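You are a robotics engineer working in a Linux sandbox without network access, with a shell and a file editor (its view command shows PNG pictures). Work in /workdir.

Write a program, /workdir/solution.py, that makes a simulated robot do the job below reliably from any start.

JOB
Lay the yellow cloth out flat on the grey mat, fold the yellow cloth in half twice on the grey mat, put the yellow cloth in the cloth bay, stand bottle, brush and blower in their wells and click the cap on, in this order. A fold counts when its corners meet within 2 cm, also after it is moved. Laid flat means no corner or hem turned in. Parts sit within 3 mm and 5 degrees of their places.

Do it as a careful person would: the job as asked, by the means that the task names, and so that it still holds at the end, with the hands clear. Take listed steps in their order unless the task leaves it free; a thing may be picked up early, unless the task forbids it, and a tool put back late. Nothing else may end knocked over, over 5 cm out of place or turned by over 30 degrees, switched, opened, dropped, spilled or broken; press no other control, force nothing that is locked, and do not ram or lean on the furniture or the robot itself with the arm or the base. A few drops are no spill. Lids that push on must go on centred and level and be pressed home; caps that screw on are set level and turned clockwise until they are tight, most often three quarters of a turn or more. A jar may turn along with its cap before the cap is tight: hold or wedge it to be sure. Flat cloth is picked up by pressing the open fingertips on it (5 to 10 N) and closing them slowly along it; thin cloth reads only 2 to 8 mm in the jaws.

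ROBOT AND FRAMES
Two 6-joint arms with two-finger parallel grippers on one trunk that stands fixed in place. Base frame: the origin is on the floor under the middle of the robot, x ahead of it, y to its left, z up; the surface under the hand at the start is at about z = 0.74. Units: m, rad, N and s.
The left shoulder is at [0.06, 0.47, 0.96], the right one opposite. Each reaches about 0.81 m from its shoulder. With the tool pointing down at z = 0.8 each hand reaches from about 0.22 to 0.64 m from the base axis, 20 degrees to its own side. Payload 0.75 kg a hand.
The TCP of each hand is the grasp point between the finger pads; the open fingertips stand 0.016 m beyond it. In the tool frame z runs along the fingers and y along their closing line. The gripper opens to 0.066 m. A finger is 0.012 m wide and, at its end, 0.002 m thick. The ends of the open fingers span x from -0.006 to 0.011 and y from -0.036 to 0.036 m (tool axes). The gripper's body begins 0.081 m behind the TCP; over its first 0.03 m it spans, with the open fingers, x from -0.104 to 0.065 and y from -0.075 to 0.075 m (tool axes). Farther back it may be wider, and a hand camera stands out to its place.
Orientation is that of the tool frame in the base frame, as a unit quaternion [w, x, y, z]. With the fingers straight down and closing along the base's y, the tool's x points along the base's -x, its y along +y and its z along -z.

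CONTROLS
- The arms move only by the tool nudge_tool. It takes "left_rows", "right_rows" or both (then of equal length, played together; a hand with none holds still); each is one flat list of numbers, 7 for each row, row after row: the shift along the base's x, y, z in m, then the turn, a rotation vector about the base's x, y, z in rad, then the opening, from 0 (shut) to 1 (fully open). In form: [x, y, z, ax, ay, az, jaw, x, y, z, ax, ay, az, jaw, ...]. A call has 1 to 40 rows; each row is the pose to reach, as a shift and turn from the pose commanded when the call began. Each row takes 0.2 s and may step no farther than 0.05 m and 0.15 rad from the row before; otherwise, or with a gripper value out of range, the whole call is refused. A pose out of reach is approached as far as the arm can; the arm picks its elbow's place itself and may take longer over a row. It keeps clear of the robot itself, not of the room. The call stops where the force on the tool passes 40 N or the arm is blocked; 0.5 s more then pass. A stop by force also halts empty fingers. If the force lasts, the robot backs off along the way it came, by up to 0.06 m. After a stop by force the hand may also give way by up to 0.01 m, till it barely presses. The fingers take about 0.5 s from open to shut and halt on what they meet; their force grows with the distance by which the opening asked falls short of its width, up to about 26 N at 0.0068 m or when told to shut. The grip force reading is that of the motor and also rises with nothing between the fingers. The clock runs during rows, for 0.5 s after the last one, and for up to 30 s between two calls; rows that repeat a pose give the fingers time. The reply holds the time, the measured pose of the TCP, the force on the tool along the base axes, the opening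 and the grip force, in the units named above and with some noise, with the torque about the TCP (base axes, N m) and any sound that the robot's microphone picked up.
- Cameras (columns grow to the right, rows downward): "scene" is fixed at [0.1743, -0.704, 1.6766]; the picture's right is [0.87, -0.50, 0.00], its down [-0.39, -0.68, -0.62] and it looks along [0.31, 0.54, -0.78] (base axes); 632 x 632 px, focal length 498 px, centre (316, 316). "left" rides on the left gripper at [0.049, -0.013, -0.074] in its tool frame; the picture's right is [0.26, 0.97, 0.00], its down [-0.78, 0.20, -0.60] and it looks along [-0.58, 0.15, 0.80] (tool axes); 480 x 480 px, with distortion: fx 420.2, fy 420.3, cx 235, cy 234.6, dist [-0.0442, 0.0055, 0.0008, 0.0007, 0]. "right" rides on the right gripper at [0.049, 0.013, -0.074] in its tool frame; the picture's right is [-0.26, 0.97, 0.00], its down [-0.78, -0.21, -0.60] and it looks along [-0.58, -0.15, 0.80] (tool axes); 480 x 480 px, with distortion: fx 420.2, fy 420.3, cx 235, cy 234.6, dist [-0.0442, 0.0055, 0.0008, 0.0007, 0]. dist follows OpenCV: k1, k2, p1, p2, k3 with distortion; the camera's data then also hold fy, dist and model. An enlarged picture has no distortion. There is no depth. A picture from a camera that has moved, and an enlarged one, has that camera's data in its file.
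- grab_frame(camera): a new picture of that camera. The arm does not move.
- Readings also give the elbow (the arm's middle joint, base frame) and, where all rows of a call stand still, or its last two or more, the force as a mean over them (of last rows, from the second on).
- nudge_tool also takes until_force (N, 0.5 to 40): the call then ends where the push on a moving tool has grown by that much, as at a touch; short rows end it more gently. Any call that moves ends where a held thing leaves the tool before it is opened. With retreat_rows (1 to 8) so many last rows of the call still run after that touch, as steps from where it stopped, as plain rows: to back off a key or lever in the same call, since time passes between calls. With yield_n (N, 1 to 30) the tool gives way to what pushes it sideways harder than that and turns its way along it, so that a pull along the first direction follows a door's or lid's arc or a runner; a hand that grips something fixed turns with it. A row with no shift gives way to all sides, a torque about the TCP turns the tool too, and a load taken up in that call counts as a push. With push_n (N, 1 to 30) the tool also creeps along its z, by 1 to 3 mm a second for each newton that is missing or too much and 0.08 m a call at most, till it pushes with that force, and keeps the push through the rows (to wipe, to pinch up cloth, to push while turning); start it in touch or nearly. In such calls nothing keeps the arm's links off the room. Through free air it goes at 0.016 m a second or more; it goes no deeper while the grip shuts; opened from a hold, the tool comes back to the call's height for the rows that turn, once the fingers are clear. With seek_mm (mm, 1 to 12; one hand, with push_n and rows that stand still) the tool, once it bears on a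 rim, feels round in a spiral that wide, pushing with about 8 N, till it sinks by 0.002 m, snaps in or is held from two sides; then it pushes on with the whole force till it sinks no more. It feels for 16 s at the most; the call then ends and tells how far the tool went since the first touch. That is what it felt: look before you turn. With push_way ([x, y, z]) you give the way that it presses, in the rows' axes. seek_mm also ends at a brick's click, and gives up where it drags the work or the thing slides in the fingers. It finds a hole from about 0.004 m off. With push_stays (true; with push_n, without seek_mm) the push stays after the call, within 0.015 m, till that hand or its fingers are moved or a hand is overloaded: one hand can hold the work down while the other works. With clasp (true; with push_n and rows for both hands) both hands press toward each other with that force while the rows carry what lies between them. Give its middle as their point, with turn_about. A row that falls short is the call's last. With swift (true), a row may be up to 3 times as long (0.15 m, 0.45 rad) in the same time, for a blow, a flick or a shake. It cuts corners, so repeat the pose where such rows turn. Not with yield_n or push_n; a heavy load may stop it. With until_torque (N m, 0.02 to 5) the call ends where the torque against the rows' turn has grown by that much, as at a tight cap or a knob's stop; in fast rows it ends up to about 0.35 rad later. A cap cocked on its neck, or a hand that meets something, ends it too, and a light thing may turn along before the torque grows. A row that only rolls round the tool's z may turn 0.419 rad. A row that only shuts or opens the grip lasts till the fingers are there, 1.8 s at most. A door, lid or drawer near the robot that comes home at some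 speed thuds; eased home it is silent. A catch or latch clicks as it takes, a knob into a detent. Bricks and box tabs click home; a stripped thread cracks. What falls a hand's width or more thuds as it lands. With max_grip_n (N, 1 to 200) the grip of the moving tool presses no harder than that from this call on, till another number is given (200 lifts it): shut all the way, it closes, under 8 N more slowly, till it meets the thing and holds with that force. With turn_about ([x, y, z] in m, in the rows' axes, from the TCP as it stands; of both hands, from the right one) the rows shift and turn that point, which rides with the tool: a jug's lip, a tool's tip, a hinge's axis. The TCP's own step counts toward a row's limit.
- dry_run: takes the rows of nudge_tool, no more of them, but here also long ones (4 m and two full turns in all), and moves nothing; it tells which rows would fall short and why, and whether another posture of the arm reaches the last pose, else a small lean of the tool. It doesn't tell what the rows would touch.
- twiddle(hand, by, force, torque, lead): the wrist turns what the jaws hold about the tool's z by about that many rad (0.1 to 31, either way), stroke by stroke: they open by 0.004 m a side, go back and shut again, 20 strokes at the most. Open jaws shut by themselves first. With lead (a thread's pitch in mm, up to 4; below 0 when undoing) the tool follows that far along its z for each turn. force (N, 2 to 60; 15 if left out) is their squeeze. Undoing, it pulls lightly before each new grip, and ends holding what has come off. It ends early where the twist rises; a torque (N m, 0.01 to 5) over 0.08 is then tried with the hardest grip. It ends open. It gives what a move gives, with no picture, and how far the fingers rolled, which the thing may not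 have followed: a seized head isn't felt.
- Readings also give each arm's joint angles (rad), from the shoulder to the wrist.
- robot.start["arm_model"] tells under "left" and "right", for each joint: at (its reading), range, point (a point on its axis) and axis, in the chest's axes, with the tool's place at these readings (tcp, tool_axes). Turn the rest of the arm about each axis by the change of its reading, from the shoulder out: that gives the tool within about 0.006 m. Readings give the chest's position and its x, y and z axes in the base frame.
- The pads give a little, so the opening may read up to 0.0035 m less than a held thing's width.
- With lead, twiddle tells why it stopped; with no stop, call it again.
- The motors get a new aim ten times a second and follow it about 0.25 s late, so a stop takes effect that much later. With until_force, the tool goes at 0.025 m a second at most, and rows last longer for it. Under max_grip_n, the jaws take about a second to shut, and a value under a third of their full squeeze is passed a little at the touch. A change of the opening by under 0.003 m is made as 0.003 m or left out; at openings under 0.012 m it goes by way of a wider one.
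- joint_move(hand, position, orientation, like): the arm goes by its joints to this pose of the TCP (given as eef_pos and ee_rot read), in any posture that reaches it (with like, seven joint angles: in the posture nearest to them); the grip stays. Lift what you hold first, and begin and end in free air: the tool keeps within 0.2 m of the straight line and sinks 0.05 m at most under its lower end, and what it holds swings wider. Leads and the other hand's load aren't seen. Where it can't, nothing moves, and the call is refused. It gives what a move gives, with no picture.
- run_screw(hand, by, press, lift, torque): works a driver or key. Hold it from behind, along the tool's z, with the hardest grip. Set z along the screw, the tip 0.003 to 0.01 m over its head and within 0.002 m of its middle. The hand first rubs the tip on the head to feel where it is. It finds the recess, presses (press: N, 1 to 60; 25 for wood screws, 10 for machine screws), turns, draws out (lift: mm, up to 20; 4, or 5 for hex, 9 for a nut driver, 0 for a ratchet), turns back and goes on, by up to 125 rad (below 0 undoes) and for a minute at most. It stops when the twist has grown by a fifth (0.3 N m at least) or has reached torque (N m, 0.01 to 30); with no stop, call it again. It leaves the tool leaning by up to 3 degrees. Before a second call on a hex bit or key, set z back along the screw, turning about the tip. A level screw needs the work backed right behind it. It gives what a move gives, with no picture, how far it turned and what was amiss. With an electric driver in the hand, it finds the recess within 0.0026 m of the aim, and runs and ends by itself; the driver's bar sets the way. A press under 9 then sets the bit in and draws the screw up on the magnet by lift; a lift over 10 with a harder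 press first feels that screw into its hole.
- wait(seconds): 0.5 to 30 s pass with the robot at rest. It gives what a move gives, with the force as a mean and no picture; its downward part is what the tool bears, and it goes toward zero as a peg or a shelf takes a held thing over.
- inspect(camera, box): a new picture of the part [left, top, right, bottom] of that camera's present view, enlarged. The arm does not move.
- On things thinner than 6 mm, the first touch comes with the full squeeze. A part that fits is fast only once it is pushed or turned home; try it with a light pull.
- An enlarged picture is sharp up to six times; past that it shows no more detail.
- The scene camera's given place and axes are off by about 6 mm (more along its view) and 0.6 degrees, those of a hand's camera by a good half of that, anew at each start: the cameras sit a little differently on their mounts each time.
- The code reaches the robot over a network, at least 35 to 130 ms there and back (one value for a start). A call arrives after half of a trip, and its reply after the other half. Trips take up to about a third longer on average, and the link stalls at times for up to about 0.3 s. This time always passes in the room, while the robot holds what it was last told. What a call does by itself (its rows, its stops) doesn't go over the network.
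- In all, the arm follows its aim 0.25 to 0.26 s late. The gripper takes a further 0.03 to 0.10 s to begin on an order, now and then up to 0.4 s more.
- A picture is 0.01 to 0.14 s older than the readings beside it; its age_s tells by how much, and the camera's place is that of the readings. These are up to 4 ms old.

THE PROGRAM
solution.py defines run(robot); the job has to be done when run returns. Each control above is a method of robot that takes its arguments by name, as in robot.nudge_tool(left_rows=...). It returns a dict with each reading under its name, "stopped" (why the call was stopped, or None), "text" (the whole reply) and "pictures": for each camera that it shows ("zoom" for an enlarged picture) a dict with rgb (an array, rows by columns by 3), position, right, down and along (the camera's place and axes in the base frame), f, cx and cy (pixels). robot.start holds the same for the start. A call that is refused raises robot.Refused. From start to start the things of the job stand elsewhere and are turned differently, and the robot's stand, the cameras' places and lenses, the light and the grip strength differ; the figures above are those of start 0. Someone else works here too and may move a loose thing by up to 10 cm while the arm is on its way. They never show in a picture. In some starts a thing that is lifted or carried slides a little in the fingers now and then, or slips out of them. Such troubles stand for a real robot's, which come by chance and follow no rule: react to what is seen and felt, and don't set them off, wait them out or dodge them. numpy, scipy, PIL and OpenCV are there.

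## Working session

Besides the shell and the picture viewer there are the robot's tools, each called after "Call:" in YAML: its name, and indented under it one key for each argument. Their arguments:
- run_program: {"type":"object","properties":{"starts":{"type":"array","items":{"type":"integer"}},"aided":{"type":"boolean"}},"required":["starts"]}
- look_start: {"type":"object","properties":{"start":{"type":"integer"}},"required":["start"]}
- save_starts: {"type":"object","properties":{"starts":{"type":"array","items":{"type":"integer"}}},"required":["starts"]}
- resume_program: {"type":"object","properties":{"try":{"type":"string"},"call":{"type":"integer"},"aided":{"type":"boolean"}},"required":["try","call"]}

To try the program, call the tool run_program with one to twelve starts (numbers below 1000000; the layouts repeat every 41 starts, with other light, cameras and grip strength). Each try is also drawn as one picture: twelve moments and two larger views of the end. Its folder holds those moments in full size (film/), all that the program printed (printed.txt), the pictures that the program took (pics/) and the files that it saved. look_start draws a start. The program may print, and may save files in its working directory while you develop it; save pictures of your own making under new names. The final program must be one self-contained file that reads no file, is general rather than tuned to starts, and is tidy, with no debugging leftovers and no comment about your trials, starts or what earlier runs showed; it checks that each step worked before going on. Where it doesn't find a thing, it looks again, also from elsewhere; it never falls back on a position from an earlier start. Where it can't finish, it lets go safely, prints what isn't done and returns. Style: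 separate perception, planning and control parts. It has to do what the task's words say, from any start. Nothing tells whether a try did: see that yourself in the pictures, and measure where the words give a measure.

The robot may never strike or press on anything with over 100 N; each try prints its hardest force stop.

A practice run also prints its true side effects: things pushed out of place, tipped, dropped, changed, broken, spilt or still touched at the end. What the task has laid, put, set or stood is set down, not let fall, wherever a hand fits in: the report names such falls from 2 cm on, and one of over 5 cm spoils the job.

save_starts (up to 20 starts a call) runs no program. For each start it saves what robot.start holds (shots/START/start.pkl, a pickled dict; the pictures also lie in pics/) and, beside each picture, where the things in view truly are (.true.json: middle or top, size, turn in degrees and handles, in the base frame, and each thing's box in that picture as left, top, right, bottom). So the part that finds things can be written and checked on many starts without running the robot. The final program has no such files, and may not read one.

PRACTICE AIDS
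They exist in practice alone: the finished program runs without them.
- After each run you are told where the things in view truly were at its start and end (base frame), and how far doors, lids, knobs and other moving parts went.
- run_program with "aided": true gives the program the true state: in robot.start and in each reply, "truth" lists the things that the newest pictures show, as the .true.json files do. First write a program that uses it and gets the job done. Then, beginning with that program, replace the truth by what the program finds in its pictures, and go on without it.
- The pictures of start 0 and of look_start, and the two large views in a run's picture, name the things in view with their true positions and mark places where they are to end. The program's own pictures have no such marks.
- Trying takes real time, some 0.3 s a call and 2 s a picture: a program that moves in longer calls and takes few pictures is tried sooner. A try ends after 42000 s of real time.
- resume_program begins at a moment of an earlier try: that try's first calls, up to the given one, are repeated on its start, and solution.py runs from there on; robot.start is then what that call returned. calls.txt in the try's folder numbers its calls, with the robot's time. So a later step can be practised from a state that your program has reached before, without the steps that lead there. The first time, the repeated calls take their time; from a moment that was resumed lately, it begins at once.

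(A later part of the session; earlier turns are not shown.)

```bash
cd /workdir; wc -l src/*.py dev/*.py | tail -60; cat src/q_job.py src/p_survey.py
```

```text
    19 dev/hangnum.py
    11 dev/hangs.py
    18 dev/heap3.py
    19 dev/heap4.py
    12 dev/heap5.py
    10 dev/heap6.py
    13 dev/heaps.py
    14 dev/heaps2.py
    18 dev/job029.py
    88 dev/jobs.py
   120 dev/jobs_old.py
    32 dev/late.py
    18 dev/late2.py
    12 dev/lays.py
    21 dev/lib.py
    52 dev/mock.py
    16 dev/montage.py
     8 dev/onmat.py
    14 dev/pdata.py
     6 dev/pics.py
    14 dev/runner.py
     8 dev/seq.py
    29 dev/sheet.py
    11 dev/shots.py
     5 dev/show.py
    20 dev/story.py
    14 dev/stow.py
     9 dev/sub.py
    17 dev/summ.py
    14 dev/swing.py
    16 dev/t_c.py
    17 dev/t_cal.py
    23 dev/t_cloth.py
    19 dev/t_f1.py
     8 dev/t_f2.py
    12 dev/t_find.py
    57 dev/t_fing.py
    16 dev/t_first.py
    20 dev/t_fit.py
    11 dev/t_fix.py
    43 dev/t_geo.py
    23 dev/t_hand.py
    14 dev/t_hand2.py
    18 dev/t_hand3.py
    23 dev/t_kin.py
    46 dev/t_kin2.py
    28 dev/t_kin3.py
    14 dev/t_lay.py
    22 dev/t_p2.py
    26 dev/t_parts.py
    29 dev/t_pplan.py
    34 dev/t_reach.py
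    19 dev/t_rel.py
    23 dev/t_sag.py
    19 dev/t_skew.py
    12 dev/t_sq.py
    20 dev/t_st.py
    19 dev/vis.py
    10 dev/way.py
  5136 total
# ======================================================================================================
# The job
# ======================================================================================================
class Job:
    """The steps in their order. Each begins with a look at what the one before has left."""
    CLOTH_TIME = 1500  # s; after that the cloth is given up
    REFOLD_TIME = 1000  # s; after that a doubtful fold is let stand

    def __init__(self, robot):
        self.rig = Rig(robot)
        self.cloth = self.parts = None
        self.stage = 0  # of the cloth: 0 not folded, 1 folded once, 2 folded twice, 3 brought to the bay
        self.doubts = []
        self.undone = ["lay the cloth flat, fold it twice and put it in the bay"] + [
            f"stand the {name} in its well" for name in WELLS] + ["click the cap on"]

    def check_fold(self, outline, deep, what):
        """Fails unless the cloth has the outline of an even fold; late in the job, a fair one will do."""
        excess = Sheet(outline).excess(deep, STRIP_WIDTH)
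        if excess > (0.018 if self.rig.clock < self.REFOLD_TIME else 0.06):
            self.stage = 0
            raise Failed(f"{what} is uneven")
        self.doubts += [f"{what} may be uneven"] * bool(excess > 0.018)

    def advance_cloth(self):
        """The cloth's next step. Gives whether it is seen folded in the bay."""
        cloth, room = self.cloth, self.rig.room
        if self.stage == 0:
            self.doubts = []
            cloth.fold_first(cloth.spread(self.CLOTH_TIME))
        elif self.stage == 1:
            outline = cloth.outline(distance=0.38)
            self.check_fold(outline, CLOTH_SIDE - 0.003, "the first fold")
            cloth.fold_second(outline)
        elif self.stage == 2:
            self.parts.find_case()
            outline = cloth.outline(distance=0.3)
            self.check_fold(outline, STRIP_WIDTH + 0.002, "the second fold")
            cloth.stow(outline)
        else:
            self.parts.find_case()
            outline = cloth.outline(["right"], 0.3, BAY_FLOOR + 0.004)
            reach = np.abs(room.case.inv()(outline.points[outline.known])[:, :2]).max()
            if reach < BAY_HALF + 0.006 and Sheet(outline).excess(STRIP_WIDTH + 0.002, STRIP_WIDTH) < 0.03:
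                return True
            self.stage = 0
            cloth.take_back(outline)
            raise Failed("it did not lie well in the bay")
        self.stage += 1
        return False

    def pack_cloth(self):
        """A step that fails is tried again; cloth that is not as that step needs it is spread anew."""
        failures = 0
        while True:
            try:
                if self.advance_cloth():
                    break
                failures = 0
            except Failed as trouble:
                print("the cloth:", trouble)
                self.cloth.put_down()
                failures += 1
                if self.rig.clock > self.CLOTH_TIME or failures > 8:
                    raise
                self.stage = self.stage if failures < 4 else 0
        self.rig.room.bay_filled = True

    def do(self):
        self.parts = PartWork(self.rig, survey(self.rig))
        self.cloth = ClothWork(self.rig)
        self.parts.clear_the_way()
        self.pack_cloth()
        self.undone.pop(0)
        for name in PROFILES:
            self.parts.seat(name)
            self.undone.pop(0)

    def stand_clear(self):
        """Set down what is still held, and take the hands away."""
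        for step in ([self.cloth.put_down, lambda: self.rig.rest(*HANDS)] if self.cloth else []):
            try:
                step()
            except (Failed, self.rig.robot.Refused) as trouble:
                print("standing clear:", trouble)


def run(robot):
    job = Job(robot)
    try:
        job.do()
    except (Failed, robot.Refused) as trouble:
        print("Stopped:", trouble)
    job.stand_clear()
    print("; ".join(["Not done: " + ", ".join(job.undone) if job.undone else "Done"] + job.doubts))
# ======================================================================================================
# Control: the first look round
# ======================================================================================================
# Looks as (x, y of the target, distance, swing, tilt, roll): the right hand's in the case's frame, the left's in the mat's.
SURVEY = [{"right": (-0.13, 0.0, 0.42, 0.0, -0.35, 0.0), "left": (0.0, 0.12, 0.42, 0.0, -0.3, 0.0)},
          {"right": (-0.12, -0.13, 0.38, -0.8, -0.15, 0.0)},
          {"right": (-0.12, 0.13, 0.38, 0.7, -0.15, 0.0), "left": (0.0, 0.1, 0.33, 0.5, 0.2, -0.5)},
          {"right": (0.05, 0.0, 0.3, -0.7, 0.0, -0.3), "left": (-0.05, 0.1, 0.3, -0.5, 0.1, 0.6)},
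          {"right": (0.0, 0.3, 0.3, 0.3, 0.2, -0.6), "left": (0.0, 0.2, 0.4, -0.2, -0.2, -0.3)}]


def survey(rig):
    """Find the mat, the case and the leaflet, and calibrate both arms. Gives the pictures taken."""
    views = [rig.view(camera, picture) for camera, picture in rig.robot.start["pictures"].items()]
    arms = {hand: rig.arm(hand) for hand in HANDS}
    places = find_fixtures(views, arms)
    for facing in (0.0, 0.6, -0.6):
        if places is None:
            rig.follow({hand: joint_path(rig.joints[hand], arms[hand].joints(Pose([0.36, -0.3 * SIDE[hand], 1.1], tool_turn(facing))))
                        for hand in HANDS}, hold=1)
            views += [rig.look(camera) for camera in ("scene",) + HANDS]
            places = find_fixtures(views, arms)
    if places is None:
        raise Failed("the mat and the case are not to be seen")
    calibration = rig.calibration = Calibration(*places)
    room = rig.room = Room(calibration)
    for view in sorted(views, key=lambda view: view.camera != "scene"):
        if view.camera in HANDS:
            calibration.add_fingers(view)
        calibration.add(view)
    frames = {"right": "case", "left": "mat"}
    for looks in SURVEY:
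        goals = {}
        for hand, (x, y, distance, *how) in looks.items():
            target = calibration.fixtures[frames[hand]]([x, y, TABLE])
            goal = plan_view(room, hand, target, distance, {**rig.joints, **goals} if goals else None, *how)
            goals.update({} if goal is None else {hand: goal})
        views += rig.look_from(goals)
    leaflet = find_leaflet(views, calibration)
    if leaflet is not None:
        room.leaflet, room.leaflet_half = leaflet, LEAFLET_HALF + 0.02
    for x, roll in ((0.33, 0.0), (0.5, 2.7)):  # the postures of the second fold
        holds = {hand: Hold([x, -0.07 - 0.13 * SIDE[hand], 0.93], -SIDE[hand] * roll, 0.75 * SIDE[hand] * LEFTWARD) for hand in HANDS}
        goals = {hand: room.admits(hand, hold.pose, JAW_SPAN, 0.03) for hand, hold in holds.items()}
        views += rig.look_from({hand: goal for hand, goal in goals.items() if goal is not None})
    for view in views:
        view.pose = calibration.camera_pose(view)
    calibration.grey = mat_grey(views, calibration)
    return views
```

```bash
cd /workdir; cat src/a_head.py src/m_control.py
```

```text
"""Pack the screen cleaning kit: spread and fold the cloth, stow it, stand the parts, click the cap on.

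The file has five parts: the known shapes, kinematics, perception, planning, and control with the job itself.
All poses are true poses in a frame whose table top is z = TABLE; the arms' readings are mapped into it by a
calibration that the program makes from its own pictures.
"""
from copy import copy
from itertools import islice, permutations, product, tee

import cv2
import numpy as np
from scipy import ndimage
from scipy.optimize import least_squares
from scipy.spatial.transform import Rotation

HANDS = ("left", "right")
UP = np.array([0.0, 0.0, 1.0])

# ======================================================================================================
# Known shapes (m)
# ======================================================================================================
TABLE = 0.74
BOARD_TOP = 0.748
BAY_FLOOR = 0.752
CASE_TOP = 0.776
MAT_HALF = 0.2
CLOTH_SIDE = 0.315
STRIP_WIDTH = 0.153  # of the cloth folded once
LEAFLET_HALF, LEAFLET_LEAN, LEAFLET_TOP = 0.21, 0.35, TABLE + 0.27
PLATFORM_FRONT, PLATFORM_TOP = 0.21, 0.835  # the robot's own platform
# In the case's frame the origin is the middle of the cloth bay and x points to the wells.
BOARD_BOX = (-0.176, 0.164, -0.13, 0.13)
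CASE_BOX = (-0.102, 0.160, -0.103, 0.103)
BAY_HALF = 0.099
BLOCK_BOX = (0.099, 0.157, -0.1, 0.1)
WELLS = {"bottle": (0.128, 0.062, 0.0168), "brush": (0.128, 0.004, 0.0103), "blower": (0.128, -0.058, 0.0208)}
# The parts are solids of revolution. Rings from the foot up: height, radius, and the colour from there to the next ring.
PROFILES = {
    "bottle": [(0, 0.0148, "white"), (0.0015, 0.016, "white"), (0.03, 0.016, "teal"), (0.0665, 0.016, "white"),
               (0.073, 0.016, "white"), (0.0792, 0.0128, "white"), (0.0793, 0.0092, "white"), (0.0913, 0.0092, "white"),
               (0.0914, 0.006, "white"), (0.098, 0.006, "white"), (0.1025, 0.003, None)],
    "brush": [(0, 0.0084, "red"), (0.0012, 0.0095, "red"), (0.0474, 0.0095, "steel"), (0.0576, 0.0089, "bristle"),
              (0.0785, 0.0118, "bristle"), (0.084, 0.008, None)],
    "blower": [(0, 0.018, "black"), (0.0025, 0.02, "black"), (0.044, 0.02, "black"), (0.056, 0.017, "black"),
               (0.066, 0.0067, "orange"), (0.076, 0.0043, "orange"), (0.1, 0.002, None)],
    "cap": [(0, 0.012, "teal"), (0.028, 0.012, None)]}
CAP_SEAT = 0.0792  # the height of the cap's rim on the bottle

JAW_SPAN = 0.066
TIP = np.array([0.004, 0.0, 0.016])  # middle of the fingertips in the tool frame
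# Outline of the open +y finger as its camera sees it: inner edge, tip, outer edge.
FINGER = np.array([[-0.0211, 0.0379, -0.0455], [-0.0002, 0.0323, 0.0143], [0.0094, 0.0323, 0.0143],
                   [0.0094, 0.0347, 0.0143], [0.0186, 0.0533, -0.0305]])


class Failed(Exception):
    """A step could not be done."""
# ======================================================================================================
# Control: moving the arms and taking pictures
# ======================================================================================================
class Rig:
    """The robot. It follows paths of joint readings, with each joint's aim led by its sag and friction."""
    ROW_TIME, ROW_SHIFT, ROW_TURN, CALL_ROWS = 0.2, 0.048, 0.145, 40

    def __init__(self, robot):
        self.robot = robot
        self.calibration = self.room = None
        self.slack = {hand: np.zeros(6) for hand in HANDS}  # where each aim lies within its joint's friction, -1 to 1
        self.load = {hand: None for hand in HANDS}
        self.sounds = []
        self.read(robot.start)
        self.jaw = {hand: float(np.clip(self.opening[hand] / JAW_SPAN, 0, 1)) for hand in HANDS}

    def read(self, reply):
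        self.reply, self.clock = reply, reply["clock"]
        self.listen(reply)
        self.joints = {hand: np.array(reply[hand + "_joint angles"])[[0, 1, 3, 4, 5, 6]]
                       * [SIDE[hand], 1, 1, SIDE[hand], 1, SIDE[hand]] for hand in HANDS}
        self.opening = {hand: reply[hand + "_opening"] for hand in HANDS}
        self.force = {hand: np.array(reply.get(hand + "_mean force", reply[hand + "_wrist_force"])) for hand in HANDS}

    def listen(self, reply):
        if reply.get("heard"):
            self.sounds.append(str(reply["heard"]))

    def arm(self, hand):
        return self.calibration.arm[hand] if self.calibration else ArmModel(hand, np.zeros(18))

    def tool(self, hand):
        return self.arm(hand).tool(self.joints[hand])

    def tip(self, hand):
        return self.tool(hand)(TIP)

    def view(self, camera, picture):
        view = View(camera, picture, self.joints, self.opening)
        if self.calibration:
            view.pose = self.calibration.camera_pose(view)
        return view

    def look(self, camera, box=None):
        if box is None:
            reply = self.robot.grab_frame(camera=camera)
        else:
            reply = self.robot.inspect(camera=camera, box=[int(round(edge)) for edge in box])
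        self.listen(reply)
        return self.view(camera, next(iter(reply["pictures"].values())))

    def magnify(self, view, point):
        """An enlarged picture of a point that the camera's last picture shows."""
        middle = np.clip(view.project(point), 40, view.size - 41)
        return self.look(view.camera, [*(middle - 40), *(middle + 40)])

    def wait(self, seconds):
        self.read(self.robot.wait(seconds=seconds))

    def aim(self, hand, q):
        sag, friction = servo_lead(hand, q)
        return q + sag + 0.9 * friction * self.slack[hand]

    def timed(self, paths, speed):
        """The paths at one point a row, eased in and out."""
        costs = []
        for hand, path in paths.items():
            poses = [forward(hand, q) for q in path]
            gaps = np.array([a.gap(b) for a, b in zip(poses, poses[1:])])
            costs += [gaps[:, 0] / speed, gaps[:, 1] / min(0.65, 8 * speed), np.abs(np.diff(path, axis=0)).max(1) / 0.9]
        clock = np.r_[0, np.cumsum(np.max(costs, 0) / self.ROW_TIME + 1e-6)]
        ramp = 2.5 if speed > 0.06 else 1.0
        for count in range(1, 2000):
            pace = np.minimum(1, np.minimum(np.arange(count) + 1, count - np.arange(count)) / ramp)
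            if pace.sum() >= clock[-1]:
                break
        places = np.interp(np.cumsum(pace) / pace.sum() * clock[-1], clock, np.arange(len(clock)))
        return {hand: resample(path, places) for hand, path in paths.items()}

    def play(self, tracks, jaws=None, **options):
        """Send the hands through joint readings, one a row. `jaws`: an opening for each row, by hand."""
        count = len(next(iter(tracks.values())))
        aims = {}
        for hand, track in tracks.items():
            last = self.joints[hand]
            aims[hand] = [np.r_[self.aim(hand, last), self.jaw[hand]]]
            for q, jaw in zip(track, (jaws or {}).get(hand, [self.jaw[hand]] * count)):
                self.slack[hand] = np.clip(self.slack[hand] + (q - last) / 0.0012, -1, 1)
                aims[hand].append(np.r_[self.aim(hand, q), jaw])
                last = q
        places = [0.0]
        for k in range(count):
            gaps = np.array([forward(hand, rows[k]).gap(forward(hand, rows[k + 1])) for hand, rows in aims.items()])
            pieces = int((gaps / [self.ROW_SHIFT, self.ROW_TURN]).max()) + 1
            places += list(k + np.arange(1, pieces + 1) / pieces)
        aims = {hand: resample(rows, places) for hand, rows in aims.items()}
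        for first in range(0, len(places) - 1, self.CALL_ROWS):
            rows = {}
            for hand, part in aims.items():
                origin = forward(hand, part[first])
                rows[hand] = [(pose.p - origin.p, rot_log(pose.r @ origin.r.T), row[6])
                              for row in part[first + 1:first + 1 + self.CALL_ROWS] for pose in [forward(hand, row)]]
            if self.send(rows, **options):
                break
        return self.reply["stopped"]

    def send(self, rows, **options):
        """One call with rows of (shift, turn, opening) by hand. Gives why it was stopped, or None."""
        flat = {hand + "_rows": [float(v) for shift, turn, jaw in part for v in (*shift, *turn, np.clip(jaw, 0, 1))]
                for hand, part in rows.items()}
        self.read(self.robot.nudge_tool(**flat, **options))
        for hand, part in rows.items():
            self.jaw[hand] = float(part[-1][2])
        return self.reply["stopped"]

    def follow(self, paths, speed=0.2, hold=0, jaws=None, **options):
        """Follow paths together; `jaws` are openings taken up on the way."""
        tracks = {hand: np.vstack([track] + [track[-1]] * hold) for hand, track in self.timed(stretch_paths(paths), speed).items()}
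        rows = {hand: [jaw] * len(tracks[hand]) for hand, jaw in (jaws or {}).items()}
        return self.play(tracks, rows, **options)

    def glide(self, poses, speed=0.15, **options):
        """Move along straight lines. `poses`: for each hand a list of the same length."""
        last, counts = {hand: self.tool(hand) for hand in poses}, []
        for stage in zip(*poses.values()):
            counts.append(max(steps_between(last[hand], pose) for hand, pose in zip(poses, stage)))
            last = dict(zip(poses, stage))
        paths = {hand: straight_path(self.arm(hand), self.joints[hand], way, counts) for hand, way in poses.items()}
        if any(path is None for path in paths.values()):
            raise Failed("a pose is out of reach")
        return self.follow(paths, speed, **options)

    def shift(self, shifts, speed, jaws=None):
        """Shift each hand by the first of its shifts that it can reach; failing that, as far as the arm gets."""
        poses = {hand: next(([pose] for by in options for pose in [self.tool(hand).shifted(by)]
                             if straight_path(self.arm(hand), self.joints[hand], [pose]) is not None), None)
                 for hand, options in shifts.items()}
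        try:
            if None not in poses.values():
                return self.glide(poses, speed, jaws=jaws)
        except Failed:
            pass
        return self.send({hand: [(t * options[0], LEVEL, (jaws or self.jaw)[hand]) for t in np.linspace(0.2, 1, 5)]
                          for hand, options in shifts.items()})

    def withdraw(self, hands, by=0.055):
        """Draw the hands back along their fingers, and towards their shoulders if reach demands it."""
        self.shift({hand: [by * (share * unit(at_height(SHOULDER[hand] - tool.p, 0)) - tool.r[:, 2]) for share in np.arange(0, 1.6, 0.2)]
                    for hand in hands for tool in [self.tool(hand)]}, 0.08)

    def route(self, goals):
        """Stages of paths to the goals: both hands at once if they pass each other, else one after the other."""
        choices = [tee(free_paths(self.room, hand, self.joints[hand], goal, self.opening[hand], self.load[hand]), 1)[0]
                   for hand, goal in goals.items()]
        least = min(0.02, self.room.arms_apart(self.joints) - 0.003, self.room.arms_apart({**self.joints, **goals}) - 0.003)
        for count in (1, None):
            for paths in product(*(islice(copy(choice), count) for choice in choices)):
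                paths = dict(zip(goals, paths))
                for groups in ([list(goals)], [[hand] for hand in goals], [[hand] for hand in reversed(goals)]):
                    joints, stages, gap = dict(self.joints), [], np.inf
                    for group in groups:
                        stages.append(stretch_paths({hand: paths[hand] for hand in group}))
                        for step in zip(*stages[-1].values()):
                            joints.update(zip(group, step))
                            gap = min(gap, self.room.arms_apart(joints))
                    if gap >= least:
                        return stages
        return None

    def travel(self, goals, speed=0.22, jaws=None, **options):
        """Go to joint readings by a free way, if need be by way of the resting poses."""
        if not goals:
            return
        stages = self.route(goals)
        for hand in goals:
            detour = None if stages else self.route({hand: resting_joints(self.room, hand)})
            if detour:
                self.follow(detour[0], speed)
                stages = self.route(goals)
        if not stages:
            raise Failed("the arms have no free way")
        for stage in stages:
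            if self.follow(stage, speed, jaws={hand: jaw for hand, jaw in (jaws or {}).items() if hand in stage}, **options):
                raise Failed("an arm was stopped on its way: " + self.reply["stopped"])

    def settle(self, poses, within=0.001, tries=4):
        """Correct the hands' poses in free air until they are there."""
        for _ in range(tries):
            goals = {hand: self.arm(hand).joints(pose, self.joints[hand]) for hand, pose in poses.items()
                     if np.dot(self.tool(hand).gap(pose), [1, 0.06]) > within}
            goals = {hand: np.array([q, q]) for hand, q in goals.items() if q is not None}
            if not goals:
                break
            self.play(goals)

    def grip(self, jaws, rows=1, **options):
        """Bring the jaws to these openings, evenly over so many rows, with the arms still."""
        return self.send({hand: [(np.zeros(3), np.zeros(3), value) for value in np.linspace(self.jaw[hand], jaw, rows + 1)[1:]]
                          for hand, jaw in jaws.items()}, **options)

    def sight(self, targets, distance, **how):
        """Pictures of a target from each named hand."""
        goals = {}
        for hand, target in targets.items():
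            others = {**self.joints, **goals} if goals or len(targets) == 1 else None
            goal = plan_view(self.room, hand, target, distance, others, load=self.load[hand], **how)
            if goal is not None:
                goals[hand] = goal
        return self.look_from(goals)

    def look_from(self, goals):
        """Take the hands to these joint readings, and a picture from each."""
        self.travel(goals, hold=1, jaws={hand: 1.0 for hand in goals if self.load[hand] is None})
        return [self.learn(hand) for hand in goals]

    def learn(self, hand):
        """A picture from a hand. As long as the case is untouched, it also improves the calibration."""
        view = self.look(hand)
        if self.room.pushed_case is None:
            self.calibration.add(view)
        return view

    def rest(self, *hands):
        self.travel({hand: resting_joints(self.room, hand) for hand in hands})
```

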